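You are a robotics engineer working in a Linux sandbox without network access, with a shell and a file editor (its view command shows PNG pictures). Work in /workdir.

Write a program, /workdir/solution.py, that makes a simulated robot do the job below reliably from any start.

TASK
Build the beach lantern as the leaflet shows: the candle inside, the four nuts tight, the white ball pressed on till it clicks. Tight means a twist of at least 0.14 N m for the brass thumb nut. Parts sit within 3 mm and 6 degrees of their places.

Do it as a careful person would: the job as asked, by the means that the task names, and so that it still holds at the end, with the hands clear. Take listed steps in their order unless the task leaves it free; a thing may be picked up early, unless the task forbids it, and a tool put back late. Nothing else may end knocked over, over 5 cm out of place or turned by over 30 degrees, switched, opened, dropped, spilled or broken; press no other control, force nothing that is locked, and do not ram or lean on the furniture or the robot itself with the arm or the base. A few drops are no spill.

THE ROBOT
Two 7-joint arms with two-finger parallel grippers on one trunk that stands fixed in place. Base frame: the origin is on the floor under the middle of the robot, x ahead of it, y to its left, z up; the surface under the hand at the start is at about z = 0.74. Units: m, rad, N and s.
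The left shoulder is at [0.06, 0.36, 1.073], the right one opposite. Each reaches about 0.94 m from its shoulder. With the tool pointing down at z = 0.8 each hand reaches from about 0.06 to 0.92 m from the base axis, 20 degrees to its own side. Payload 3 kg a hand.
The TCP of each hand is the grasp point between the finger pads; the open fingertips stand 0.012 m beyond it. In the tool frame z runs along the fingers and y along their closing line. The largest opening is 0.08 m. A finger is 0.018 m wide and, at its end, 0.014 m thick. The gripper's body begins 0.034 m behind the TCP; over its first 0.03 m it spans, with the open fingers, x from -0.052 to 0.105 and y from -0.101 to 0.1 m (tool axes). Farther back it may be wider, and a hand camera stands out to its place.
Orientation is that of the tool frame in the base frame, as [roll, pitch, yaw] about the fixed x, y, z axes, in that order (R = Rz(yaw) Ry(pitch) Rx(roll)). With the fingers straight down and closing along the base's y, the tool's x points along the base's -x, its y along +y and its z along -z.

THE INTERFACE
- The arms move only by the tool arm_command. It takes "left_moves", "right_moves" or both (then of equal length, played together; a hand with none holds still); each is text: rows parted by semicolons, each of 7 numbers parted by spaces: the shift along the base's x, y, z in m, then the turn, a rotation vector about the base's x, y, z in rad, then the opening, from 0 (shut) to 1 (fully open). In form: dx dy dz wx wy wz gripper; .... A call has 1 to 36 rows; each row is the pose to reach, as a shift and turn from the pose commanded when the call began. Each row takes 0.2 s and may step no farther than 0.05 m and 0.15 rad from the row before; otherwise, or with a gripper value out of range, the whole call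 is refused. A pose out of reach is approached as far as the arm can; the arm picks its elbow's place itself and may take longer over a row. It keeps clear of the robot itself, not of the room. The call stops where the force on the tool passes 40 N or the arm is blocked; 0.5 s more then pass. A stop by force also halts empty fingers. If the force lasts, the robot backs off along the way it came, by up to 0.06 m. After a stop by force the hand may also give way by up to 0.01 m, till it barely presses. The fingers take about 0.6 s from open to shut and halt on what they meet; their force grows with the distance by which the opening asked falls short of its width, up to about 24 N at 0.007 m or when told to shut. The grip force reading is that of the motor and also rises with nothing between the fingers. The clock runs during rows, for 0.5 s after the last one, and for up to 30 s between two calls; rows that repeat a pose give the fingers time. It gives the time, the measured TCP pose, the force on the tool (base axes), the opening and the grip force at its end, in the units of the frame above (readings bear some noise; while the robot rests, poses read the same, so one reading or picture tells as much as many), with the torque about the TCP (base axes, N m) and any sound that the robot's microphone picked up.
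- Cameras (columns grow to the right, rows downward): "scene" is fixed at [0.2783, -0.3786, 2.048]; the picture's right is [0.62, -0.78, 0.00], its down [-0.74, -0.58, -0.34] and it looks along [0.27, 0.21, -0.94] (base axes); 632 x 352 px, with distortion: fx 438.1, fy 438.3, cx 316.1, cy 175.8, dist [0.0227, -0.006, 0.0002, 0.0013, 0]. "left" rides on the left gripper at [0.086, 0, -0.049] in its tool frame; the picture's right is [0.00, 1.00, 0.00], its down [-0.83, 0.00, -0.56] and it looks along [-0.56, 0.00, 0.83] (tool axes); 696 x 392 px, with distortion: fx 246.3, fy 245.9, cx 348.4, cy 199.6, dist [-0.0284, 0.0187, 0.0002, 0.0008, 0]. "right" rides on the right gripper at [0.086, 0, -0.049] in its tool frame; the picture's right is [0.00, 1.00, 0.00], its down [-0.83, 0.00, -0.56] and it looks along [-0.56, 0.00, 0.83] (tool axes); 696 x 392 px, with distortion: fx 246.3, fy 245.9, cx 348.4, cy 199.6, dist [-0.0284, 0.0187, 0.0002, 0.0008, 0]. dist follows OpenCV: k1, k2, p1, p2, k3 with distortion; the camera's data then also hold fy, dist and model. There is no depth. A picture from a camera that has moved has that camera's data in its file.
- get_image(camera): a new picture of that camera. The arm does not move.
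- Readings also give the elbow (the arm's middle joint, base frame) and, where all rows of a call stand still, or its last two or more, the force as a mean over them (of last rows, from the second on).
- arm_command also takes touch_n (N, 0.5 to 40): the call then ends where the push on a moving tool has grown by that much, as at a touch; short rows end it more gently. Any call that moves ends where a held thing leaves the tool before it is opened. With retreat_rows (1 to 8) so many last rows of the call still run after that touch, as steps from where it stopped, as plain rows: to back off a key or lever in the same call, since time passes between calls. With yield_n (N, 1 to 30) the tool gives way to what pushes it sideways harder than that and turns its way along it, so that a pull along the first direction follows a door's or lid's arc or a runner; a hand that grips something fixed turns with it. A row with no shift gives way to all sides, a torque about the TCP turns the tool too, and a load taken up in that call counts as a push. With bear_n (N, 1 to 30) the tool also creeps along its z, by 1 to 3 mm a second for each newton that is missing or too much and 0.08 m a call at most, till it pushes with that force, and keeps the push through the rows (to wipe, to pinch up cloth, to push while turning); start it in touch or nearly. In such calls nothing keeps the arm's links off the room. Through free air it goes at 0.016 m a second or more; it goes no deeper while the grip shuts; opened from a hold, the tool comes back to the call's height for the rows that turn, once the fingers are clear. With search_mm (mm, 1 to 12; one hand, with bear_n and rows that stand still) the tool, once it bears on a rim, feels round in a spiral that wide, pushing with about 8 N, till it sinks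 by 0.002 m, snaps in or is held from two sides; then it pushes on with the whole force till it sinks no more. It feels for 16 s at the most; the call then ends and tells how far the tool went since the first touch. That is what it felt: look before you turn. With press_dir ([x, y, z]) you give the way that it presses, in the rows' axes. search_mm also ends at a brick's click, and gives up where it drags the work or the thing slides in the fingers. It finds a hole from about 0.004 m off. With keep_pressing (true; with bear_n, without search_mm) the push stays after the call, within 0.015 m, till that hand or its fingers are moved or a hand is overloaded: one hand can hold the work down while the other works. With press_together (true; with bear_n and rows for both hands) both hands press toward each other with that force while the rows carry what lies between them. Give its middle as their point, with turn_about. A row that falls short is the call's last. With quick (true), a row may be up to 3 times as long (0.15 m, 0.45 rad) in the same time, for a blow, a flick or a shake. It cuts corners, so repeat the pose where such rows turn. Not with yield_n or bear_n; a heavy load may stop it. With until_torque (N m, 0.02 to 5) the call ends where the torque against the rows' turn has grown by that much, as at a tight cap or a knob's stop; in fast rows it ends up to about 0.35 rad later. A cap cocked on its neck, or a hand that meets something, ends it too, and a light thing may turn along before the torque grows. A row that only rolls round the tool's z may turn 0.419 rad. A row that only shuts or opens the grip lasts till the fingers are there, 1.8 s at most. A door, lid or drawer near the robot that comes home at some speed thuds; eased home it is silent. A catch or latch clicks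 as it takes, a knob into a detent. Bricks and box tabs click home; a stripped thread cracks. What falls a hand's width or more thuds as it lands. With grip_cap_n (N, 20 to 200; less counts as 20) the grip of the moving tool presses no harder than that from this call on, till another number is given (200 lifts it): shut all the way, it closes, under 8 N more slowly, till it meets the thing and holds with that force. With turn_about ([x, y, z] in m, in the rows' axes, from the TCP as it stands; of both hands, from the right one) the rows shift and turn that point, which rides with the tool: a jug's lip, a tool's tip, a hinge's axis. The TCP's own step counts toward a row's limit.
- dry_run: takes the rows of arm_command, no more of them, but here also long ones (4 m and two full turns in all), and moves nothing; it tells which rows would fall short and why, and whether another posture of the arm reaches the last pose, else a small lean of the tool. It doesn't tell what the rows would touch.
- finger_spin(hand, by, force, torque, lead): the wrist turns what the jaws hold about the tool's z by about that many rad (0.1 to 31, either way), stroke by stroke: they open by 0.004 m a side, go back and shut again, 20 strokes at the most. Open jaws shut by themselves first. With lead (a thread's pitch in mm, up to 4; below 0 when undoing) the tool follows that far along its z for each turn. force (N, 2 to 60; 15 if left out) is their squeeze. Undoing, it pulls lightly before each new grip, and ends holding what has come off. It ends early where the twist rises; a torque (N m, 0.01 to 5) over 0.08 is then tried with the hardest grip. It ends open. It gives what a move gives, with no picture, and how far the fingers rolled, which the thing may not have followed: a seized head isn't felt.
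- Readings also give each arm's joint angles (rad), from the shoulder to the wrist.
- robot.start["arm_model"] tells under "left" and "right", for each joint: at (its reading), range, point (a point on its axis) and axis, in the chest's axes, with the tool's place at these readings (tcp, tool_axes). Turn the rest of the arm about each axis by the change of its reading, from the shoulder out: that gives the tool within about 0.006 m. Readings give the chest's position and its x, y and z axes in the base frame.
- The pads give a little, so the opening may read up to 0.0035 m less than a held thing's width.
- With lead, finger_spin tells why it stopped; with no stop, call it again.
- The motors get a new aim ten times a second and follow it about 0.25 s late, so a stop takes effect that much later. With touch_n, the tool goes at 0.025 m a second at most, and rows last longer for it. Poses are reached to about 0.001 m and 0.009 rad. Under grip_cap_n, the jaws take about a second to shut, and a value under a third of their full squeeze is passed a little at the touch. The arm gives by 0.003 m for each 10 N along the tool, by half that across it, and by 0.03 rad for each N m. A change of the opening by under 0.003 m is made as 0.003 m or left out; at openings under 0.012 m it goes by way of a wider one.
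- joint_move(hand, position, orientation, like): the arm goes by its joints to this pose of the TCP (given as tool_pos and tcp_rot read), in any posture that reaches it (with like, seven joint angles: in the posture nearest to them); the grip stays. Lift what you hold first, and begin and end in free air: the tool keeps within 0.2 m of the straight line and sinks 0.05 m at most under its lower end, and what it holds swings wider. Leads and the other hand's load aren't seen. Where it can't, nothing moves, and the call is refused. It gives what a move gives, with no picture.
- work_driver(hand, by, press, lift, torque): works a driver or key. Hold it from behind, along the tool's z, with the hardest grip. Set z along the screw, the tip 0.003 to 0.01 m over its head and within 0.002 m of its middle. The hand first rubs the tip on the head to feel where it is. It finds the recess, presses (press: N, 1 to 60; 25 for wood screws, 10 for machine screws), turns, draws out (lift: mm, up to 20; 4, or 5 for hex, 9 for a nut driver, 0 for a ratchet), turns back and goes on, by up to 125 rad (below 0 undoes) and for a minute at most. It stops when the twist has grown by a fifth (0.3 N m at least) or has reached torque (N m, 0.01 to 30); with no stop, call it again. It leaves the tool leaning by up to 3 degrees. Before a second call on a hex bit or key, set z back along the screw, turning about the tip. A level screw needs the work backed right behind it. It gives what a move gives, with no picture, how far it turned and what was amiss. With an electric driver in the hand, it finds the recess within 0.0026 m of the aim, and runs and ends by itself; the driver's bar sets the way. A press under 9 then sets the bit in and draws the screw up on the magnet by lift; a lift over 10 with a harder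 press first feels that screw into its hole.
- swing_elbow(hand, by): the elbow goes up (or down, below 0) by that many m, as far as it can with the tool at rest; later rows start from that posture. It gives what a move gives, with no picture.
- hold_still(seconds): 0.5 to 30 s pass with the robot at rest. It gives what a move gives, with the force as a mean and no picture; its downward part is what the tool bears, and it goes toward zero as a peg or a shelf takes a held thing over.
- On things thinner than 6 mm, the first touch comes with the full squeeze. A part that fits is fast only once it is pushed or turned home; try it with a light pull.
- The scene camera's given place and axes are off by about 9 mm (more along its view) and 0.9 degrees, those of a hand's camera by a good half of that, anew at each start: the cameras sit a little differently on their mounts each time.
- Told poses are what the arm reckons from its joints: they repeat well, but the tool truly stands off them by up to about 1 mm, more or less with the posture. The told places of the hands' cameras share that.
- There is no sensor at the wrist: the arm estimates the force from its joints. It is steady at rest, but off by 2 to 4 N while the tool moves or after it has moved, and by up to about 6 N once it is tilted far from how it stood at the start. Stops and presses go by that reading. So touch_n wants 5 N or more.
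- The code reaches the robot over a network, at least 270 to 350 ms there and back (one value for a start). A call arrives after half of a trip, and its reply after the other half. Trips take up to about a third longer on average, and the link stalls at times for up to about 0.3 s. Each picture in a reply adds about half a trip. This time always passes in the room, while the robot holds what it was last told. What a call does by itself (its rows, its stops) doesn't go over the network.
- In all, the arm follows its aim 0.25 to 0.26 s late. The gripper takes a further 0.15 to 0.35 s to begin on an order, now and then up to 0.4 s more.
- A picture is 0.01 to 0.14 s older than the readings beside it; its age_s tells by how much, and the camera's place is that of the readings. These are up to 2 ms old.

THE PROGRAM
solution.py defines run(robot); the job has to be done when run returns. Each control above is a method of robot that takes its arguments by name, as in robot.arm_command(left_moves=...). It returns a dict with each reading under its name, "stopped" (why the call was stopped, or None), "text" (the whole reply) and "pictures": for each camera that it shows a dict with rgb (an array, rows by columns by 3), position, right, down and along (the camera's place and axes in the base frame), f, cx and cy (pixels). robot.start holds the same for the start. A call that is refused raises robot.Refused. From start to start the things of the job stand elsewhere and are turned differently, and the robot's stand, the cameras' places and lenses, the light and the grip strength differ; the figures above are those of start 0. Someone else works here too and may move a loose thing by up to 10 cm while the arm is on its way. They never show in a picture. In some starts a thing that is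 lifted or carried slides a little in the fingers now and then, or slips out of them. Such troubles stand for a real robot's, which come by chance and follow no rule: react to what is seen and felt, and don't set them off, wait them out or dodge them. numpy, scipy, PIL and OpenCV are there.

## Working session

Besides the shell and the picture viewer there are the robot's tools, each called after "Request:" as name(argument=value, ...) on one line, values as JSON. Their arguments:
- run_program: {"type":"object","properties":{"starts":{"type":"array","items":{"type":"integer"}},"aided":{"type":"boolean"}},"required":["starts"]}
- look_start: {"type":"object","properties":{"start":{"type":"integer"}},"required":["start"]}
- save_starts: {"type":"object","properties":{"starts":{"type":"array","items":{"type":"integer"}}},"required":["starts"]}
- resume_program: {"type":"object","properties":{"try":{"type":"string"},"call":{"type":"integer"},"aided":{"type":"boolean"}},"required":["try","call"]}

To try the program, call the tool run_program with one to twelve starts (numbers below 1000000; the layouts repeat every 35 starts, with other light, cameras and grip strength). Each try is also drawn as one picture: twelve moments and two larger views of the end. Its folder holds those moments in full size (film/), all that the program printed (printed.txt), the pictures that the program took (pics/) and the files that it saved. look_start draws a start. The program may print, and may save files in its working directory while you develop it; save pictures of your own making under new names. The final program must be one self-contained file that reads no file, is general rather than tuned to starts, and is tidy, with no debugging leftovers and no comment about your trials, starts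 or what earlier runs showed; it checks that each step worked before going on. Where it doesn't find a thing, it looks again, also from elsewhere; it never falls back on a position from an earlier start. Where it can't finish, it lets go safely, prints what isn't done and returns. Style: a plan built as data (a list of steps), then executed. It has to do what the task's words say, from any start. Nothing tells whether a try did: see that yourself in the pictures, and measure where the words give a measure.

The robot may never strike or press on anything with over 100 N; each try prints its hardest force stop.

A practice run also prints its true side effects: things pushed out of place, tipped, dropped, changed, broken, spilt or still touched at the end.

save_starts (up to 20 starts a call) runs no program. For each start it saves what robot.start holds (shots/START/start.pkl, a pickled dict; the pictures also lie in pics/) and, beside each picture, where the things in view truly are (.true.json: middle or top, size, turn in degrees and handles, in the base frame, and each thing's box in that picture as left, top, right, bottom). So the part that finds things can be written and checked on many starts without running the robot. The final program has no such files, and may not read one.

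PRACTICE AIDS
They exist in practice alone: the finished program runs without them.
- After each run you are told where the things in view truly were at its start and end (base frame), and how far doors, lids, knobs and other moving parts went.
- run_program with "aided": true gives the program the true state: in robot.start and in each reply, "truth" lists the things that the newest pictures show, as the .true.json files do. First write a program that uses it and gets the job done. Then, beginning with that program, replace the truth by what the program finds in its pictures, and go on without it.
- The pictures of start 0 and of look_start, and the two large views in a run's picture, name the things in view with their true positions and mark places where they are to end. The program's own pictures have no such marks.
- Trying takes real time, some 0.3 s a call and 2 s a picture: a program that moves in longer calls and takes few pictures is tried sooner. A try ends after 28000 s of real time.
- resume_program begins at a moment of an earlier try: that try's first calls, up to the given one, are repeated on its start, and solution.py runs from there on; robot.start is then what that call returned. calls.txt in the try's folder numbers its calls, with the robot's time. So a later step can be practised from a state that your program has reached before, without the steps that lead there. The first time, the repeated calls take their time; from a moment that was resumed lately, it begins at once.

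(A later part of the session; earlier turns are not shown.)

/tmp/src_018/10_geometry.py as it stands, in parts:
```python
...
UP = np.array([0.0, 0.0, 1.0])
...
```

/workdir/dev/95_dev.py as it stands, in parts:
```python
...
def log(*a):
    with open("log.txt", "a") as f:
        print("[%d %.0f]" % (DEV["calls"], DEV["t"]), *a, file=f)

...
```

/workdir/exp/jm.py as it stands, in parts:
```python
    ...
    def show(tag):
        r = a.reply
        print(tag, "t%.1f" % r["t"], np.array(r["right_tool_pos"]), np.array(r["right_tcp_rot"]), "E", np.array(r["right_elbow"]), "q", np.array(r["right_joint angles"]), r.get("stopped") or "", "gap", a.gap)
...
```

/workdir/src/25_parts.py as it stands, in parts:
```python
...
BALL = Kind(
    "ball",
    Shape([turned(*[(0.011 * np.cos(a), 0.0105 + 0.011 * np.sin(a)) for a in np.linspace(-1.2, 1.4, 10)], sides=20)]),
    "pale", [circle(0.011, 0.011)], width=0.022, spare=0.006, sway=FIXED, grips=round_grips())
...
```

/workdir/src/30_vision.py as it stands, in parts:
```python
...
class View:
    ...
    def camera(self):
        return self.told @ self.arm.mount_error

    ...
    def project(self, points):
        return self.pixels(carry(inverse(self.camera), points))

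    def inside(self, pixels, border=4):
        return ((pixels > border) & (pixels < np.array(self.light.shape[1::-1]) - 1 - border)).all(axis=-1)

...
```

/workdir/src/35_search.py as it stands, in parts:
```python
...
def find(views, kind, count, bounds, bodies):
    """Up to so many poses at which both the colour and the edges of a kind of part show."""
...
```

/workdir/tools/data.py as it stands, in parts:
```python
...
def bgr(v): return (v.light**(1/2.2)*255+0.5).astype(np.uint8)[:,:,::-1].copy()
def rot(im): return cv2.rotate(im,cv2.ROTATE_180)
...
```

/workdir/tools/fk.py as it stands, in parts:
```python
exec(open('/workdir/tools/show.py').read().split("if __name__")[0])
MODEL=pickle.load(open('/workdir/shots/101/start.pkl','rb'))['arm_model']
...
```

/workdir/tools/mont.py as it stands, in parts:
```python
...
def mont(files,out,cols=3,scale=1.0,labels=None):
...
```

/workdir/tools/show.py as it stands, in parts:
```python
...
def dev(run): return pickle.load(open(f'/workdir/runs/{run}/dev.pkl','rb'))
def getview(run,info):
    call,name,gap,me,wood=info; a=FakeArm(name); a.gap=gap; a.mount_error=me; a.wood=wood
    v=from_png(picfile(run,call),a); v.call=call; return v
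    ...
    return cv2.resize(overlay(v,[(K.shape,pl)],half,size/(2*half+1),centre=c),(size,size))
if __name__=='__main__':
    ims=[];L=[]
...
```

Request:
run_program(starts=[0,1,3,9,10,11,13,16,19,21,22,25], aided=true)

```text
start 0: the program ran to its end; ended at 315 s after 145 calls; force stops 0; side effects: lantern cup was dropped, not set down; lantern candle was dropped, not set down; lantern hood was dropped, not set down; lantern pane was dropped, not set down; picture: runs/024_start0/film.png
truly, at the start (base frame, m): lantern base middle [0.628, -0.096, 0.809], turned -86.0 degrees; grooved post middle [0.66, 0.034, 0.802], turned -82.0 degrees; sea-glass pane middle [0.756, 0.054, 0.795], turned -3.0 degrees; grooved post middle [0.653, 0.083, 0.802], turned -82.0 degrees; sea-glass pane middle [0.759, 0.104, 0.795], turned -3.0 degrees; grooved post middle [0.646, 0.133, 0.802], turned -82.0 degrees; sea-glass pane middle [0.762, 0.154, 0.795], turned -3.0 degrees; grooved post middle [0.639, 0.182, 0.802], turned -82.0 degrees; sea-glass pane middle [0.765, 0.204, 0.795], turned -3.0 degrees; brass candle cup middle [0.486, -0.144, 0.749], turned 26.0 degrees; cream votive candle middle [0.489, -0.053, 0.769], turned -21.0 degrees; top frame middle [0.744, -0.299, 0.745], turned -102.0 degrees; copper hood middle [0.634, -0.442, 0.768], turned 156.0 degrees; brass thumb nut middle [0.604, 0.258, 0.746], turned -80.0 degrees; brass thumb nut middle [0.81, -0.028, 0.746], turned 147.0 degrees; brass thumb nut middle [0.883, -0.343, 0.746], turned -138.0 degrees
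truly, at the end (base frame, m): lantern base middle [0.628, -0.096, 0.809], turned -86.0 degrees; grooved post middle [0.66, 0.034, 0.802], turned -82.0 degrees; sea-glass pane middle [0.756, 0.054, 0.795], turned -3.0 degrees; grooved post middle [0.604, 0.044, 0.792], turned -82.0 degrees; sea-glass pane middle [0.759, 0.104, 0.795], turned -3.0 degrees; grooved post middle [0.646, 0.133, 0.802], turned -82.0 degrees; sea-glass pane middle [0.762, 0.148, 0.795], turned -3.0 degrees; grooved post middle [0.639, 0.182, 0.802], turned -82.0 degrees; sea-glass pane middle [0.73, 0.158, 0.81], turned -3.0 degrees; brass candle cup middle [0.496, -0.12, 0.749], turned 26.0 degrees; cream votive candle middle [0.507, -0.031, 0.769], turned -20.0 degrees; top frame middle [0.744, -0.299, 0.745], turned -102.0 degrees; copper hood middle [0.591, -0.282, 0.768], turned 155.0 degrees; brass thumb nut middle [0.572, 0.153, 0.746], turned -79.0 degrees; brass thumb nut middle [0.81, -0.028, 0.746], turned 147.0 degrees; brass thumb nut middle [0.883, -0.343, 0.746], turned -138.0 degrees
The lantern is built.

start 1: the program ran to its end; ended at 298 s after 137 calls; force stops 0; side effects: none; picture: runs/024_start1/film.png
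truly, at the start (base frame, m): lantern base middle [0.559, -0.142, 0.809], turned -36.0 degrees; grooved post middle [0.591, 0.011, 0.802], turned -118.0 degrees; sea-glass pane middle [0.807, 0.0, 0.795], turned -2.0 degrees; grooved post middle [0.615, 0.056, 0.802], turned -118.0 degrees; sea-glass pane middle [0.808, 0.05, 0.795], turned -2.0 degrees; grooved post middle [0.638, 0.1, 0.802], turned -118.0 degrees; sea-glass pane middle [0.81, 0.1, 0.795], turned -2.0 degrees; grooved post middle [0.661, 0.144, 0.802], turned -118.0 degrees; sea-glass pane middle [0.811, 0.15, 0.795], turned -2.0 degrees; brass candle cup middle [0.576, -0.345, 0.749], turned 20.0 degrees; cream votive candle middle [0.835, -0.497, 0.769], turned 71.0 degrees; top frame middle [0.78, -0.35, 0.745], turned 0.0 degrees; copper hood middle [0.701, -0.525, 0.768], turned -124.0 degrees; brass thumb nut middle [0.756, -0.169, 0.746], turned -19.0 degrees; brass thumb nut middle [0.708, -0.207, 0.746], turned -79.0 degrees; brass thumb nut middle [0.556, -0.417, 0.746], turned 60.0 degrees
truly, at the end (base frame, m): 
The lantern is built.

start 3: the program ran to its end; ended at 324 s after 143 calls; force stops 0; side effects: lantern hood was dropped, not set down; lantern candle was dropped, not set down; lantern pane was dropped, not set down; lantern cup was dropped, not set down; picture: runs/024_start3/film.png
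truly, at the start (base frame, m): lantern base middle [0.553, -0.027, 0.809], turned 176.0 degrees; grooved post middle [0.671, 0.098, 0.802], turned -89.0 degrees; sea-glass pane middle [0.816, 0.094, 0.795], turned 15.0 degrees; grooved post middle [0.671, 0.148, 0.802], turned -89.0 degrees; sea-glass pane middle [0.803, 0.142, 0.795], turned 15.0 degrees; grooved post middle [0.67, 0.198, 0.802], turned -89.0 degrees; sea-glass pane middle [0.79, 0.19, 0.795], turned 15.0 degrees; grooved post middle [0.669, 0.248, 0.802], turned -89.0 degrees; sea-glass pane middle [0.776, 0.238, 0.795], turned 15.0 degrees; brass candle cup middle [0.736, -0.349, 0.749], turned 68.0 degrees; cream votive candle middle [0.639, -0.364, 0.769], turned -85.0 degrees; top frame middle [0.791, -0.232, 0.745], turned -84.0 degrees; copper hood middle [0.646, -0.164, 0.768], turned 31.0 degrees; brass thumb nut middle [0.704, 0.012, 0.746], turned 104.0 degrees; brass thumb nut middle [0.682, -0.046, 0.746], turned 77.0 degrees; brass thumb nut middle [0.745, -0.047, 0.746], turned -149.0 degrees
truly, at the end (base frame, m): lantern base middle [0.553, -0.027, 0.809], turned 176.0 degrees; grooved post middle [0.587, 0.058, 0.749], turned -93.0 degrees; sea-glass pane middle [0.816, 0.094, 0.795], turned 15.0 degrees; grooved post middle [0.671, 0.148, 0.802], turned -89.0 degrees; sea-glass pane middle [0.803, 0.142, 0.795], turned 15.0 degrees; grooved post middle [0.67, 0.198, 0.802], turned -89.0 degrees; sea-glass pane middle [0.791, 0.185, 0.795], turned 15.0 degrees; grooved post middle [0.669, 0.248, 0.802], turned -89.0 degrees; sea-glass pane middle [0.76, 0.194, 0.807], turned 17.0 degrees; brass candle cup middle [0.704, -0.304, 0.749], turned 68.0 degrees; cream votive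 candle middle [0.61, -0.279, 0.769], turned -85.0 degrees; top frame middle [0.792, -0.232, 0.745], turned -84.0 degrees; copper hood middle [0.712, -0.162, 0.773], turned -96.0 degrees; brass thumb nut middle [0.644, -0.002, 0.746], turned 103.0 degrees; brass thumb nut middle [0.682, -0.046, 0.746], turned 77.0 degrees; brass thumb nut middle [0.745, -0.047, 0.746], turned -149.0 degrees
The lantern is built.

start 9: the program ran to its end; ended at 309 s after 135 calls; force stops 0; side effects: lantern pane was dropped, not set down; lantern candle was dropped, not set down; lantern hood was dropped, not set down; lantern cup was dropped, not set down; picture: runs/024_start9/film.png
truly, at the start (base frame, m): lantern base middle [0.749, -0.062, 0.809], turned -92.0 degrees; grooved post middle [0.72, 0.127, 0.802], turned -88.0 degrees; sea-glass pane middle [0.818, 0.103, 0.795], turned -12.0 degrees; grooved post middle [0.718, 0.177, 0.802], turned -88.0 degrees; sea-glass pane middle [0.828, 0.152, 0.795], turned -12.0 degrees; grooved post middle [0.716, 0.227, 0.802], turned -88.0 degrees; sea-glass pane middle [0.839, 0.201, 0.795], turned -12.0 degrees; grooved post middle [0.714, 0.277, 0.802], turned -88.0 degrees; sea-glass pane middle [0.849, 0.25, 0.795], turned -12.0 degrees; brass candle cup middle [0.67, -0.426, 0.749], turned -101.0 degrees; cream votive candle middle [0.558, -0.111, 0.769], turned 169.0 degrees; top frame middle [0.802, -0.273, 0.745], turned -6.0 degrees; copper hood middle [0.925, -0.434, 0.768], turned 127.0 degrees; brass thumb nut middle [0.867, -0.124, 0.754], turned -86.0 degrees; brass thumb nut middle [0.678, -0.204, 0.746], turned -152.0 degrees; brass thumb nut middle [0.658, 0.13, 0.746], turned -120.0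 degrees
truly, at the end (base frame, m): lantern base middle [0.749, -0.062, 0.809], turned -92.0 degrees; grooved post middle [0.72, 0.127, 0.802], turned -88.0 degrees; sea-glass pane middle [0.818, 0.103, 0.795], turned -12.0 degrees; grooved post middle [0.705, 0.165, 0.802], turned -88.0 degrees; sea-glass pane middle [0.828, 0.152, 0.795], turned -12.0 degrees; grooved post middle [0.716, 0.227, 0.802], turned -88.0 degrees; sea-glass pane middle [0.71, 0.045, 0.752], turned 0.0 degrees; grooved post middle [0.714, 0.277, 0.802], turned -88.0 degrees; sea-glass pane middle [0.849, 0.25, 0.795], turned -12.0 degrees; brass candle cup middle [0.664, -0.413, 0.749], turned -101.0 degrees; cream votive candle middle [0.548, -0.09, 0.769], turned 169.0 degrees; top frame middle [0.802, -0.273, 0.745], turned -6.0 degrees; copper hood middle [0.819, -0.428, 0.763], turned 14.0 degrees; brass thumb nut middle [0.867, -0.124, 0.754], turned -86.0 degrees; brass thumb nut middle [0.599, -0.11, 0.746], turned -152.0 degrees; brass thumb nut middle [0.658, 0.13, 0.746], turned -120.0 degrees
The lantern is built.

start 10: the program ran to its end; ended at 314 s after 142 calls; force stops 0; side effects: lantern hood was dropped, not set down; lantern pane was dropped, not set down; lantern cup was dropped, not set down; lantern candle was dropped, not set down; picture: runs/024_start10/film.png
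truly, at the start (base frame, m): lantern base middle [0.503, -0.05, 0.809], turned -147.0 degrees; grooved post middle [0.598, 0.101, 0.802], turned -67.0 degrees; sea-glass pane middle [0.716, 0.105, 0.795], turned -2.0 degrees; grooved post middle [0.578, 0.147, 0.802], turned -67.0 degrees; sea-glass pane middle [0.718, 0.155, 0.795], turned -2.0 degrees; grooved post middle [0.558, 0.192, 0.802], turned -67.0 degrees; sea-glass pane middle [0.72, 0.205, 0.795], turned -2.0 degrees; grooved post middle [0.539, 0.238, 0.802], turned -67.0 degrees; sea-glass pane middle [0.722, 0.255, 0.795], turned -2.0 degrees; brass candle cup middle [0.52, -0.331, 0.749], turned -167.0 degrees; cream votive candle middle [0.638, -0.259, 0.769], turned 89.0 degrees; top frame middle [0.738, -0.237, 0.745], turned -90.0 degrees; copper hood middle [0.742, -0.397, 0.768], turned -77.0 degrees; brass thumb nut middle [0.81, 0.169, 0.746], turned -145.0 degrees; brass thumb nut middle [0.682, -0.048, 0.746], turned -32.0 degrees; brass thumb nut middle [0.879, -0.297, 0.746], turned -160.0 degrees
truly, at the end (base frame, m): lantern base middle [0.503, -0.05, 0.809], turned -147.0 degrees; grooved post middle [0.571, 0.058, 0.792], turned -66.0 degrees; sea-glass pane middle [0.716, 0.1, 0.795], turned -2.0 degrees; grooved post middle [0.578, 0.147, 0.802], turned -66.0 degrees; sea-glass pane middle [0.718, 0.157, 0.795], turned -2.0 degrees; grooved post middle [0.559, 0.192, 0.802], turned -66.0 degrees; sea-glass pane middle [0.653, 0.12, 0.787], turned 54.0 degrees; grooved post middle [0.539, 0.238, 0.802], turned -66.0 degrees; sea-glass pane middle [0.722, 0.255, 0.795], turned -2.0 degrees; brass candle cup middle [0.52, -0.201, 0.749], turned -166.0 degrees; cream votive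 candle middle [0.562, -0.257, 0.769], turned 107.0 degrees; top frame middle [0.738, -0.236, 0.745], turned -90.0 degrees; copper hood middle [0.718, -0.337, 0.768], turned -72.0 degrees; brass thumb nut middle [0.81, 0.169, 0.746], turned -145.0 degrees; brass thumb nut middle [0.682, -0.048, 0.746], turned -32.0 degrees; brass thumb nut middle [0.879, -0.297, 0.746], turned -160.0 degrees
The lantern is built.

start 11: the program ran to its end; ended at 324 s after 143 calls; force stops 0; side effects: lantern cup was dropped, not set down; lantern hood was dropped, not set down; lantern pane was dropped, not set down; lantern candle was dropped, not set down; picture: runs/024_start11/film.png
truly, at the start (base frame, m): lantern base middle [0.653, -0.05, 0.809], turned -88.0 degrees; grooved post middle [0.57, 0.096, 0.802], turned -85.0 degrees; sea-glass pane middle [0.707, 0.146, 0.795], turned -1.0 degrees; grooved post middle [0.566, 0.146, 0.802], turned -85.0 degrees; sea-glass pane middle [0.708, 0.196, 0.795], turned -1.0 degrees; grooved post middle [0.561, 0.196, 0.802], turned -85.0 degrees; sea-glass pane middle [0.709, 0.246, 0.795], turned -1.0 degrees; grooved post middle [0.557, 0.246, 0.802], turned -85.0 degrees; sea-glass pane middle [0.71, 0.296, 0.795], turned -1.0 degrees; brass candle cup middle [0.441, -0.244, 0.749], turned 19.0 degrees; cream votive candle middle [0.529, -0.103, 0.769], turned 65.0 degrees; top frame middle [0.704, -0.245, 0.745], turned -95.0 degrees; copper hood middle [0.731, -0.459, 0.768], turned -41.0 degrees; brass thumb nut middle [0.658, 0.053, 0.746], turned -25.0 degrees; brass thumb nut middle [0.527, 0.032, 0.746], turned 64.0 degrees; brass thumb nut middle [0.603, -0.265, 0.746], turned -106.0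 degrees
truly, at the end (base frame, m): lantern base middle [0.653, -0.05, 0.809], turned -88.0 degrees; grooved post middle [0.553, 0.059, 0.792], turned -94.0 degrees; sea-glass pane middle [0.707, 0.146, 0.795], turned -1.0 degrees; grooved post middle [0.557, 0.145, 0.802], turned -107.0 degrees; sea-glass pane middle [0.708, 0.196, 0.795], turned -1.0 degrees; grooved post middle [0.555, 0.195, 0.802], turned -87.0 degrees; sea-glass pane middle [0.709, 0.246, 0.795], turned -1.0 degrees; grooved post middle [0.553, 0.245, 0.802], turned -87.0 degrees; sea-glass pane middle [0.604, 0.078, 0.748], turned -2.0 degrees; brass candle cup middle [0.446, -0.236, 0.749], turned 20.0 degrees; cream votive candle middle [0.525, -0.075, 0.769], turned 65.0 degrees; top frame middle [0.704, -0.245, 0.745], turned -95.0 degrees; copper hood middle [0.584, -0.414, 0.763], turned -25.0 degrees; brass thumb nut middle [0.658, 0.053, 0.746], turned -25.0 degrees; brass thumb nut middle [0.527, 0.032, 0.746], turned 64.0 degrees; brass thumb nut middle [0.604, -0.262, 0.746], turned -84.0 degrees
The lantern is built.

start 13: the program ran to its end; ended at 305 s after 138 calls; force stops 0; side effects: lantern hood was dropped, not set down; lantern cup was dropped, not set down; lantern candle was dropped, not set down; lantern pane was dropped, not set down; picture: runs/024_start13/film.png
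truly, at the start (base frame, m): lantern base middle [0.706, -0.038, 0.809], turned -100.0 degrees; grooved post middle [0.539, 0.067, 0.802], turned -100.0 degrees; sea-glass pane middle [0.795, 0.111, 0.795], turned 12.0 degrees; grooved post middle [0.548, 0.116, 0.802], turned -100.0 degrees; sea-glass pane middle [0.784, 0.16, 0.795], turned 12.0 degrees; grooved post middle [0.557, 0.166, 0.802], turned -100.0 degrees; sea-glass pane middle [0.774, 0.208, 0.795], turned 12.0 degrees; grooved post middle [0.566, 0.215, 0.802], turned -100.0 degrees; sea-glass pane middle [0.763, 0.257, 0.795], turned 12.0 degrees; brass candle cup middle [0.617, -0.366, 0.749], turned 174.0 degrees; cream votive candle middle [0.55, -0.289, 0.769], turned 156.0 degrees; top frame middle [0.788, -0.237, 0.745], turned -90.0 degrees; copper hood middle [0.911, -0.421, 0.768], turned -15.0 degrees; brass thumb nut middle [0.898, -0.343, 0.746], turned -50.0 degrees; brass thumb nut middle [0.558, 0.0, 0.746], turned 54.0 degrees; brass thumb nut middle [0.675, -0.293, 0.746], turned -40.0 degrees
truly, at the end (base frame, m): lantern base middle [0.706, -0.038, 0.809], turned -100.0 degrees; grooved post middle [0.539, 0.067, 0.802], turned -100.0 degrees; sea-glass pane middle [0.795, 0.111, 0.795], turned 12.0 degrees; grooved post middle [0.544, 0.088, 0.802], turned -100.0 degrees; sea-glass pane middle [0.784, 0.16, 0.795], turned 12.0 degrees; grooved post middle [0.557, 0.166, 0.802], turned -100.0 degrees; sea-glass pane middle [0.775, 0.203, 0.795], turned 12.0 degrees; grooved post middle [0.566, 0.215, 0.802], turned -100.0 degrees; sea-glass pane middle [0.644, 0.101, 0.741], turned -175.0 degrees; brass candle cup middle [0.595, -0.288, 0.749], turned 174.0 degrees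; cream votive candle middle [0.546, -0.268, 0.769], turned 157.0 degrees; top frame middle [0.788, -0.237, 0.745], turned -90.0 degrees; copper hood middle [0.864, -0.387, 0.768], turned -17.0 degrees; brass thumb nut middle [0.898, -0.343, 0.746], turned -50.0 degrees; brass thumb nut middle [0.558, 0.0, 0.746], turned 54.0 degrees; brass thumb nut middle [0.66, -0.269, 0.746], turned -40.0 degrees
The lantern is built.

start 16: the program ran to its end; ended at 309 s after 138 calls; force stops 0; side effects: lantern candle was dropped, not set down; lantern hood was dropped, not set down; lantern pane was dropped, not set down; lantern cup was dropped, not set down; picture: runs/024_start16/film.png
truly, at the start (base frame, m): lantern base middle [0.708, -0.023, 0.809], turned -89.0 degrees; grooved post middle [0.701, 0.09, 0.802], turned -96.0 degrees; sea-glass pane middle [0.82, 0.13, 0.795], turned -14.0 degrees; grooved post middle [0.707, 0.14, 0.802], turned -96.0 degrees; sea-glass pane middle [0.832, 0.179, 0.795], turned -14.0 degrees; grooved post middle [0.712, 0.189, 0.802], turned -96.0 degrees; sea-glass pane middle [0.844, 0.227, 0.795], turned -14.0 degrees; grooved post middle [0.718, 0.239, 0.802], turned -96.0 degrees; sea-glass pane middle [0.856, 0.276, 0.795], turned -14.0 degrees; brass candle cup middle [0.66, -0.331, 0.749], turned -32.0 degrees; cream votive candle middle [0.628, -0.209, 0.769], turned 65.0 degrees; top frame middle [0.838, -0.237, 0.745], turned -90.0 degrees; copper hood middle [0.879, -0.358, 0.768], turned -86.0 degrees; brass thumb nut middle [0.747, -0.154, 0.746], turned 19.0 degrees; brass thumb nut middle [0.577, 0.099, 0.746], turned 79.0 degrees; brass thumb nut middle [0.819, -0.045, 0.746], turned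 -163.0 degrees
truly, at the end (base frame, m): lantern base middle [0.707, -0.023, 0.809], turned -89.0 degrees; grooved post middle [0.701, 0.091, 0.802], turned -96.0 degrees; sea-glass pane middle [0.82, 0.13, 0.795], turned -14.0 degrees; grooved post middle [0.707, 0.14, 0.802], turned -96.0 degrees; sea-glass pane middle [0.666, 0.056, 0.789], turned -11.0 degrees; grooved post middle [0.647, 0.12, 0.792], turned -96.0 degrees; sea-glass pane middle [0.844, 0.227, 0.795], turned -14.0 degrees; grooved post middle [0.718, 0.239, 0.802], turned -96.0 degrees; sea-glass pane middle [0.856, 0.276, 0.795], turned -14.0 degrees; brass candle cup middle [0.609, -0.216, 0.749], turned -31.0 degrees; cream votive candle middle [0.582, -0.133, 0.769], turned 65.0 degrees; top frame middle [0.838, -0.237, 0.745], turned -90.0 degrees; copper hood middle [0.778, -0.283, 0.775], turned -82.0 degrees; brass thumb nut middle [0.723, -0.141, 0.746], turned 20.0 degrees; brass thumb nut middle [0.577, 0.099, 0.746], turned 79.0 degrees; brass thumb nut middle [0.819, -0.045, 0.746], turned -163.0 degrees
The lantern is built.

start 19: the program ran to its end; ended at 315 s after 140 calls; force stops 0; side effects: lantern cup was dropped, not set down; lantern pane was dropped, not set down; lantern hood was dropped, not set down; lantern candle was dropped, not set down; picture: runs/024_start19/film.png
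truly, at the start (base frame, m): lantern base middle [0.69, -0.046, 0.809], turned -97.0 degrees; grooved post middle [0.554, 0.028, 0.802], turned -91.0 degrees; sea-glass pane middle [0.799, 0.095, 0.795], turned 2.0 degrees; grooved post middle [0.555, 0.078, 0.802], turned -91.0 degrees; sea-glass pane middle [0.797, 0.145, 0.795], turned 2.0 degrees; grooved post middle [0.556, 0.128, 0.802], turned -91.0 degrees; sea-glass pane middle [0.795, 0.195, 0.795], turned 2.0 degrees; grooved post middle [0.557, 0.178, 0.802], turned -91.0 degrees; sea-glass pane middle [0.793, 0.245, 0.795], turned 2.0 degrees; brass candle cup middle [0.548, -0.119, 0.749], turned 98.0 degrees; cream votive candle middle [0.549, -0.325, 0.769], turned -70.0 degrees; top frame middle [0.788, -0.237, 0.745], turned -90.0 degrees; copper hood middle [0.79, -0.412, 0.768], turned -124.0 degrees; brass thumb nut middle [0.697, 0.195, 0.746], turned -11.0 degrees; brass thumb nut middle [0.786, -0.227, 0.746], turned 162.0 degrees; brass thumb nut middle [0.525, -0.034, 0.746], turned 162.0 degrees
truly, at the end (base frame, m): lantern base middle [0.69, -0.046, 0.809], turned -97.0 degrees; grooved post middle [0.554, 0.028, 0.802], turned -91.0 degrees; sea-glass pane middle [0.799, 0.095, 0.795], turned 2.0 degrees; grooved post middle [0.555, 0.078, 0.802], turned -91.0 degrees; sea-glass pane middle [0.797, 0.145, 0.795], turned 2.0 degrees; grooved post middle [0.556, 0.128, 0.802], turned -91.0 degrees; sea-glass pane middle [0.795, 0.189, 0.795], turned 2.0 degrees; grooved post middle [0.557, 0.179, 0.802], turned -91.0 degrees; sea-glass pane middle [0.781, 0.205, 0.807], turned 2.0 degrees; brass candle cup middle [0.546, -0.109, 0.749], turned 98.0 degrees; cream votive candle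 middle [0.542, -0.268, 0.769], turned -70.0 degrees; top frame middle [0.788, -0.237, 0.745], turned -90.0 degrees; copper hood middle [0.736, -0.491, 0.763], turned -112.0 degrees; brass thumb nut middle [0.697, 0.195, 0.746], turned -11.0 degrees; brass thumb nut middle [0.786, -0.227, 0.746], turned 162.0 degrees; brass thumb nut middle [0.525, -0.034, 0.746], turned 162.0 degrees
The lantern is built.

start 21: the program ran to its end; ended at 308 s after 139 calls; force stops 0; side effects: none; picture: runs/024_start21/film.png
truly, at the start (base frame, m): lantern base middle [0.605, -0.064, 0.809], turned 19.0 degrees; grooved post middle [0.59, 0.123, 0.802], turned -100.0 degrees; sea-glass pane middle [0.745, 0.099, 0.795], turned -9.0 degrees; grooved post middle [0.598, 0.172, 0.802], turned -100.0 degrees; sea-glass pane middle [0.753, 0.148, 0.795], turned -9.0 degrees; grooved post middle [0.607, 0.222, 0.802], turned -100.0 degrees; sea-glass pane middle [0.761, 0.197, 0.795], turned -9.0 degrees; grooved post middle [0.616, 0.271, 0.802], turned -100.0 degrees; sea-glass pane middle [0.768, 0.247, 0.795], turned -9.0 degrees; brass candle cup middle [0.692, -0.231, 0.749], turned -168.0 degrees; cream votive candle middle [0.444, -0.251, 0.769], turned 136.0 degrees; top frame middle [0.901, -0.403, 0.745], turned 155.0 degrees; copper hood middle [0.561, -0.398, 0.768], turned -107.0 degrees; brass thumb nut middle [0.867, 0.274, 0.746], turned -7.0 degrees; brass thumb nut middle [0.759, -0.307, 0.746], turned 147.0 degrees; brass thumb nut middle [0.774, -0.202, 0.746], turned 157.0 degrees
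truly, at the end (base frame, m): lantern base middle [0.605, -0.064, 0.809], turned 19.0 degrees; grooved post middle [0.59, 0.123, 0.802], turned -100.0 degrees; sea-glass pane middle [0.745, 0.099, 0.795], turned -9.0 degrees; grooved post middle [0.598, 0.172, 0.802], turned -100.0 degrees; sea-glass pane middle [0.561, 0.046, 0.752], turned -115.0 degrees; grooved post middle [0.607, 0.222, 0.802], turned -100.0 degrees; sea-glass pane middle [0.761, 0.198, 0.795], turned -9.0 degrees; grooved post middle [0.606, 0.247, 0.802], turned -100.0 degrees; sea-glass pane middle [0.768, 0.247, 0.795], turned -9.0 degrees; brass candle cup middle [0.694, -0.236, 0.749], turned -171.0 degrees; cream votive candle middle [0.451, -0.226, 0.769], turned 135.0 degrees; top frame middle [0.901, -0.403, 0.745], turned 155.0 degrees; copper hood middle [0.562, -0.39, 0.768], turned -102.0 degrees; brass thumb nut middle [0.867, 0.274, 0.746], turned -7.0 degrees; brass thumb nut middle [0.741, -0.284, 0.746], turned 147.0 degrees; brass thumb nut middle [0.774, -0.202, 0.746], turned 157.0 degrees
The lantern is built.

start 22: the program ran to its end; ended at 316 s after 137 calls; force stops 0; side effects: none; picture: runs/024_start22/film.png
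truly, at the start (base frame, m): lantern base middle [0.698, -0.071, 0.809], turned 10.0 degrees; grooved post middle [0.671, 0.072, 0.802], turned -87.0 degrees; sea-glass pane middle [0.774, 0.144, 0.795], turned 2.0 degrees; grooved post middle [0.669, 0.121, 0.802], turned -87.0 degrees; sea-glass pane middle [0.772, 0.194, 0.795], turned 2.0 degrees; grooved post middle [0.667, 0.171, 0.802], turned -87.0 degrees; sea-glass pane middle [0.771, 0.244, 0.795], turned 2.0 degrees; grooved post middle [0.665, 0.221, 0.802], turned -87.0 degrees; sea-glass pane middle [0.769, 0.294, 0.795], turned 2.0 degrees; brass candle cup middle [0.578, 0.124, 0.749], turned 23.0 degrees; cream votive candle middle [0.607, -0.278, 0.769], turned 8.0 degrees; top frame middle [0.778, -0.225, 0.745], turned -178.0 degrees; copper hood middle [0.77, -0.46, 0.768], turned 45.0 degrees; brass thumb nut middle [0.483, -0.129, 0.746], turned -74.0 degrees; brass thumb nut middle [0.882, 0.238, 0.746], turned -79.0 degrees; brass thumb nut middle [0.546, -0.069, 0.746], turned -144.0 degrees
truly, at the end (base frame, m): lantern base middle [0.698, -0.071, 0.809], turned 10.0 degrees; grooved post middle [0.671, 0.072, 0.802], turned -87.0 degrees; sea-glass pane middle [0.774, 0.144, 0.795], turned 2.0 degrees; grooved post middle [0.669, 0.121, 0.802], turned -87.0 degrees; sea-glass pane middle [0.772, 0.194, 0.795], turned 2.0 degrees; grooved post middle [0.667, 0.171, 0.802], turned -88.0 degrees; sea-glass pane middle [0.588, 0.212, 0.754], turned 102.0 degrees; grooved post middle [0.582, 0.178, 0.749], turned 82.0 degrees; sea-glass pane middle [0.769, 0.294, 0.795], turned 2.0 degrees; brass candle cup middle [0.578, 0.122, 0.749], turned 25.0 degrees; cream votive candle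 middle [0.562, -0.152, 0.769], turned 7.0 degrees; top frame middle [0.778, -0.225, 0.745], turned -178.0 degrees; copper hood middle [0.734, -0.449, 0.768], turned 45.0 degrees; brass thumb nut middle [0.491, -0.101, 0.746], turned -73.0 degrees; brass thumb nut middle [0.882, 0.238, 0.746], turned -79.0 degrees; brass thumb nut middle [0.546, -0.069, 0.746], turned -144.0 degrees
The lantern is built.

start 25: the program ran to its end; ended at 326 s after 139 calls; force stops 0; side effects: lantern pane was dropped, not set down; lantern hood was dropped, not set down; lantern candle was dropped, not set down; lantern cup was dropped, not set down; picture: runs/024_start25/film.png
truly, at the start (base frame, m): lantern base middle [0.638, -0.059, 0.809], turned -78.0 degrees; grooved post middle [0.631, 0.074, 0.802], turned -89.0 degrees; sea-glass pane middle [0.733, 0.09, 0.795], turned 0.0 degrees; grooved post middle [0.63, 0.124, 0.802], turned -89.0 degrees; sea-glass pane middle [0.733, 0.14, 0.795], turned 0.0 degrees; grooved post middle [0.629, 0.174, 0.802], turned -89.0 degrees; sea-glass pane middle [0.733, 0.19, 0.795], turned 0.0 degrees; grooved post middle [0.628, 0.224, 0.802], turned -89.0 degrees; sea-glass pane middle [0.733, 0.24, 0.795], turned 0.0 degrees; brass candle cup middle [0.726, -0.239, 0.749], turned -63.0 degrees; cream votive candle middle [0.431, -0.05, 0.769], turned 103.0 degrees; top frame middle [0.569, -0.422, 0.745], turned 128.0 degrees; copper hood middle [0.822, -0.436, 0.768], turned -150.0 degrees; brass thumb nut middle [0.553, 0.08, 0.746], turned 169.0 degrees; brass thumb nut middle [0.815, 0.123, 0.746], turned -126.0 degrees; brass thumb nut middle [0.507, -0.208, 0.746], turned -80.0 degrees
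truly, at the end (base frame, m): lantern base middle [0.638, -0.059, 0.809], turned -78.0 degrees; grooved post middle [0.588, 0.035, 0.792], turned -89.0 degrees; sea-glass pane middle [0.733, 0.09, 0.795], turned 0.0 degrees; grooved post middle [0.63, 0.124, 0.802], turned -89.0 degrees; sea-glass pane middle [0.733, 0.134, 0.795], turned 0.0 degrees; grooved post middle [0.629, 0.174, 0.802], turned -89.0 degrees; sea-glass pane middle [0.72, 0.154, 0.806], turned 0.0 degrees; grooved post middle [0.628, 0.224, 0.802], turned -89.0 degrees; sea-glass pane middle [0.733, 0.24, 0.795], turned 0.0 degrees; brass candle cup middle [0.679, -0.187, 0.749], turned -63.0 degrees; cream votive candle middle [0.458, -0.042, 0.769], turned 104.0 degrees; top frame middle [0.569, -0.422, 0.745], turned 128.0 degrees; copper hood middle [0.67, -0.414, 0.763], turned -164.0 degrees; brass thumb nut middle [0.553, 0.08, 0.746], turned 169.0 degrees; brass thumb nut middle [0.815, 0.123, 0.746], turned -126.0 degrees; brass thumb nut middle [0.507, -0.198, 0.746], turned -79.0 degrees
The lantern is built.
```

```bash
cd /workdir; cat > tools/fallen.py <<'E'
exec(open('/workdir/tools/show.py').read().split("if __name__")[0])
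def after_truth(D):
    out=[]
    for c in [i[0] for i in D['after']]:
        for t in D['truths'].get(c) or []:
            if not any(o['name']==t['name'] and np.linalg.norm(np.subtract(o['centre'],t['centre']))<0.004 for o in out): out.append(t)
    return out
def crop(V,tgt,k=0,half=60,size=330):
    tgt=np.array(tgt)
    V=sorted((v for v in V if v.inside(v.project(tgt),45)),key=lambda v:np.linalg.norm(v.camera[:3,3]-tgt)) or V
    v=V[min(k,len(V)-1)]; c=v.project(tgt)
    return rot(cv2.resize(cv2.getRectSubPix(bgr(v),(2*half+1,)*2,tuple(map(float,np.clip(c,0,690)))),(size,size),interpolation=cv2.INTER_CUBIC))
RUNS=sorted(r.split('/')[-1] for r in glob.glob('/workdir/runs/024_*'))
E
python3 - <<'E'
exec(open('/workdir/tools/fallen.py').read())
ims=[];L=[]
for run in RUNS:
    D=dev(run); V=[getview(run,i) for i in D['after']]; T=after_truth(D)
    print(run,[(t['name'].split()[-1],t['centre'],t['tilt']) for t in T if t['tilt']>5 or 'ball' in t['name']])
    for t in T:
        if 'pane' in t['name'] and (t['tilt']>8 or abs(t['centre'][2]-0.795)>0.003):
            ims.append(crop(V,t['centre'],0,80)); L.append(run[9:]+' t%d'%t['tilt'])
mont(ims,'/workdir/view/a.png',4,1,L)
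E
grep -h "RAISED\|NO " runs/024_*/log.txt | cut -c1-150
```

```text
024_start0 [('pane', [0.73, 0.158, 0.81], 15)]
024_start1 []
024_start10 [('pane', [0.653, 0.12, 0.787], 38)]
024_start11 [('pane', [0.604, 0.078, 0.748], 90), ('hood', [0.584, -0.414, 0.763], 142)]
024_start13 [('pane', [0.644, 0.101, 0.741], 90), ('ball', [0.569, -0.077, 0.75], 0)]
024_start16 [('pane', [0.666, 0.056, 0.789], 40), ('hood', [0.778, -0.283, 0.775], 18)]
024_start19 [('pane', [0.781, 0.205, 0.807], 26), ('hood', [0.736, -0.491, 0.763], 120)]
024_start21 [('pane', [0.561, 0.046, 0.752], 97)]
024_start22 [('pane', [0.588, 0.212, 0.754], 86), ('post', [0.582, 0.178, 0.749], 90)]
024_start25 [('pane', [0.72, 0.154, 0.806], 28), ('hood', [0.67, -0.414, 0.763], 119)]
024_start3 [('post', [0.587, 0.058, 0.749], 90), ('pane', [0.76, 0.194, 0.807], 26), ('hood', [0.712, -0.162, 0.773], 11)]
024_start9 [('pane', [0.71, 0.045, 0.752], 77), ('hood', [0.819, -0.428, 0.763], 120)]
[80 178] RAISED candle the candle is not where it was
[103 237] RAISED nut the right hand was stopped on its way
[55 128] RAISED post the left hand was stopped on its way
[113 258] RAISED ball the fingers missed the ball
[74 172] RAISED hood the right hand was stopped on its way
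[90 205] RAISED cup the right hand was stopped on its way
[94 217] RAISED cup the hand met something on its way to the cup
[110 257] RAISED ball the hand met something on its way to the ball
[106 247] RAISED ball the ball is not where it was
```

View /workdir/view/a.png

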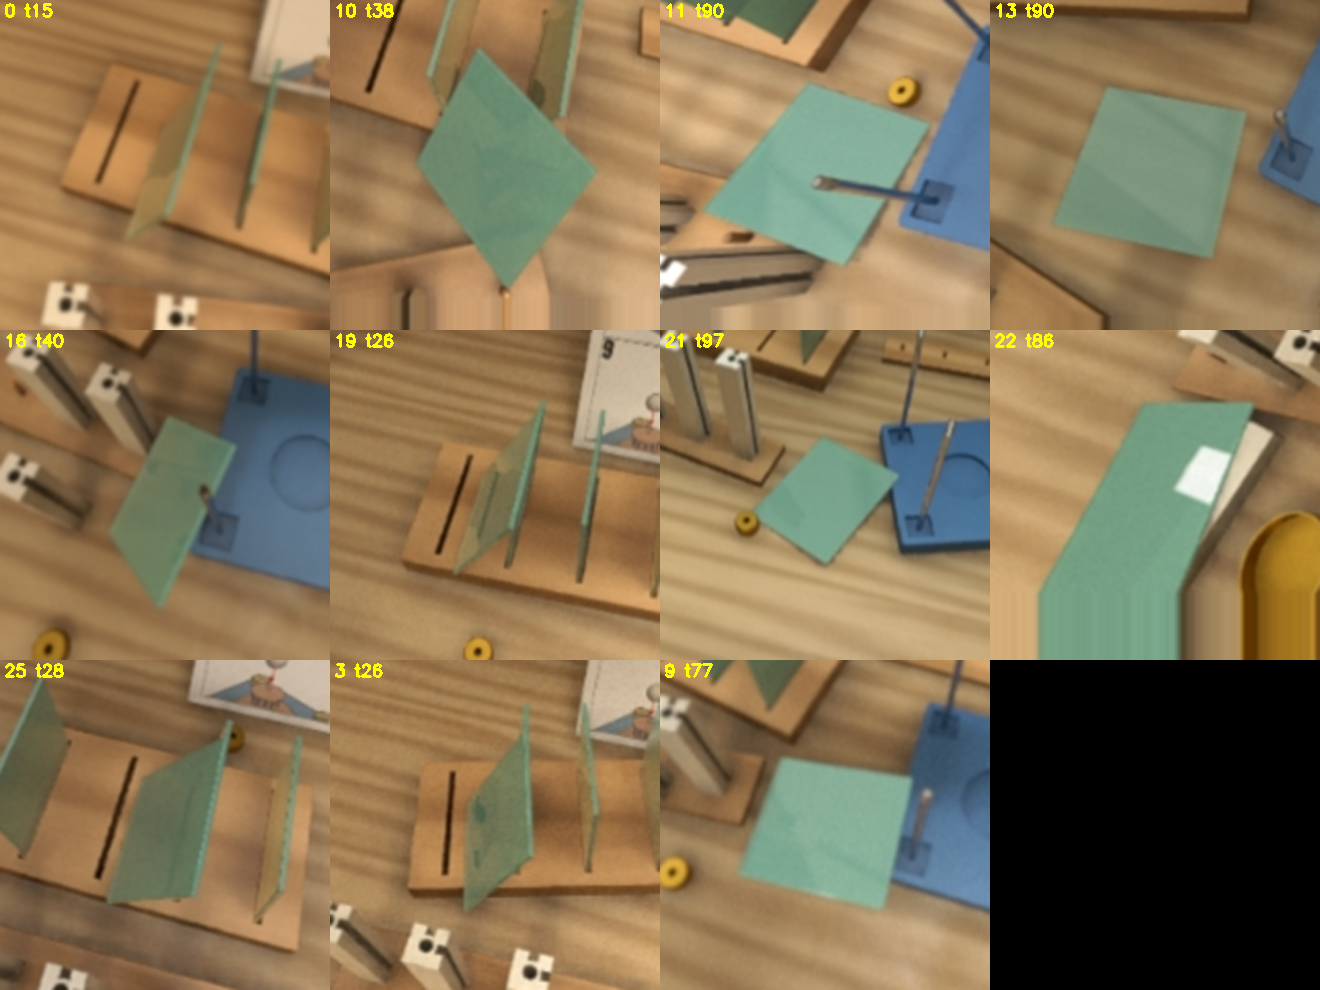

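```bash
cd /workdir; python3 - <<'E'
exec(open('/workdir/tools/fallen.py').read())
ims=[];L=[];B=[];LB=[]
for run in RUNS:
    D=dev(run); V=[getview(run,i) for i in D['after']]; T=after_truth(D)
    st=D['states'][1][1]
    for t in T:
        if ('hood' in t['name'] or 'post' in t['name']) and t['tilt']>8:
            ims.append(crop(V,t['centre'],0,60,220)); L.append(run[9:]+' t%d'%t['tilt'])
    line=[l for l in open(f'/workdir/runs/{run}/log.txt') if 'DROPPED ball' in l]
    if line:
        x,y=[float(v)/1e3 for v in line[0].split()[4].split(',')[:2]]
        P=find(V,BALL,1,((x-0.13,x+0.13),(y-0.13,y+0.13)),[])
        print(run,x,y,[p[:3,3] for p in P])
        for p in P:
            for k in (0,2):
                ims.append(crop(V,p[:3,3]+0.011*UP,k,18,220)); L.append(run[9:])
mont(ims,'/workdir/view/a.png',6,1,L)
E
```

```text
024_start0 0.7342000000000001 -0.3389 [array([ 0.761, -0.379,  0.74 ])]
024_start1 0.6628 -0.0703 [array([ 0.731, -0.122,  0.74 ])]
024_start10 0.5664 -0.0233 [array([ 0.591, -0.035,  0.74 ])]
024_start11 0.6894 -0.2273 [array([ 0.645, -0.127,  0.74 ])]
024_start13 0.5392 -0.0419 [array([ 0.569, -0.076,  0.74 ])]
024_start16 0.6204 -0.1145 [array([ 0.665, -0.157,  0.74 ])]
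024_start21 0.5498999999999999 -0.11170000000000001 []
024_start25 0.522 -0.0456 [array([ 0.53 , -0.113,  0.74 ])]
024_start3 0.8178 -0.37860000000000005 [array([ 0.847, -0.412,  0.74 ])]
```

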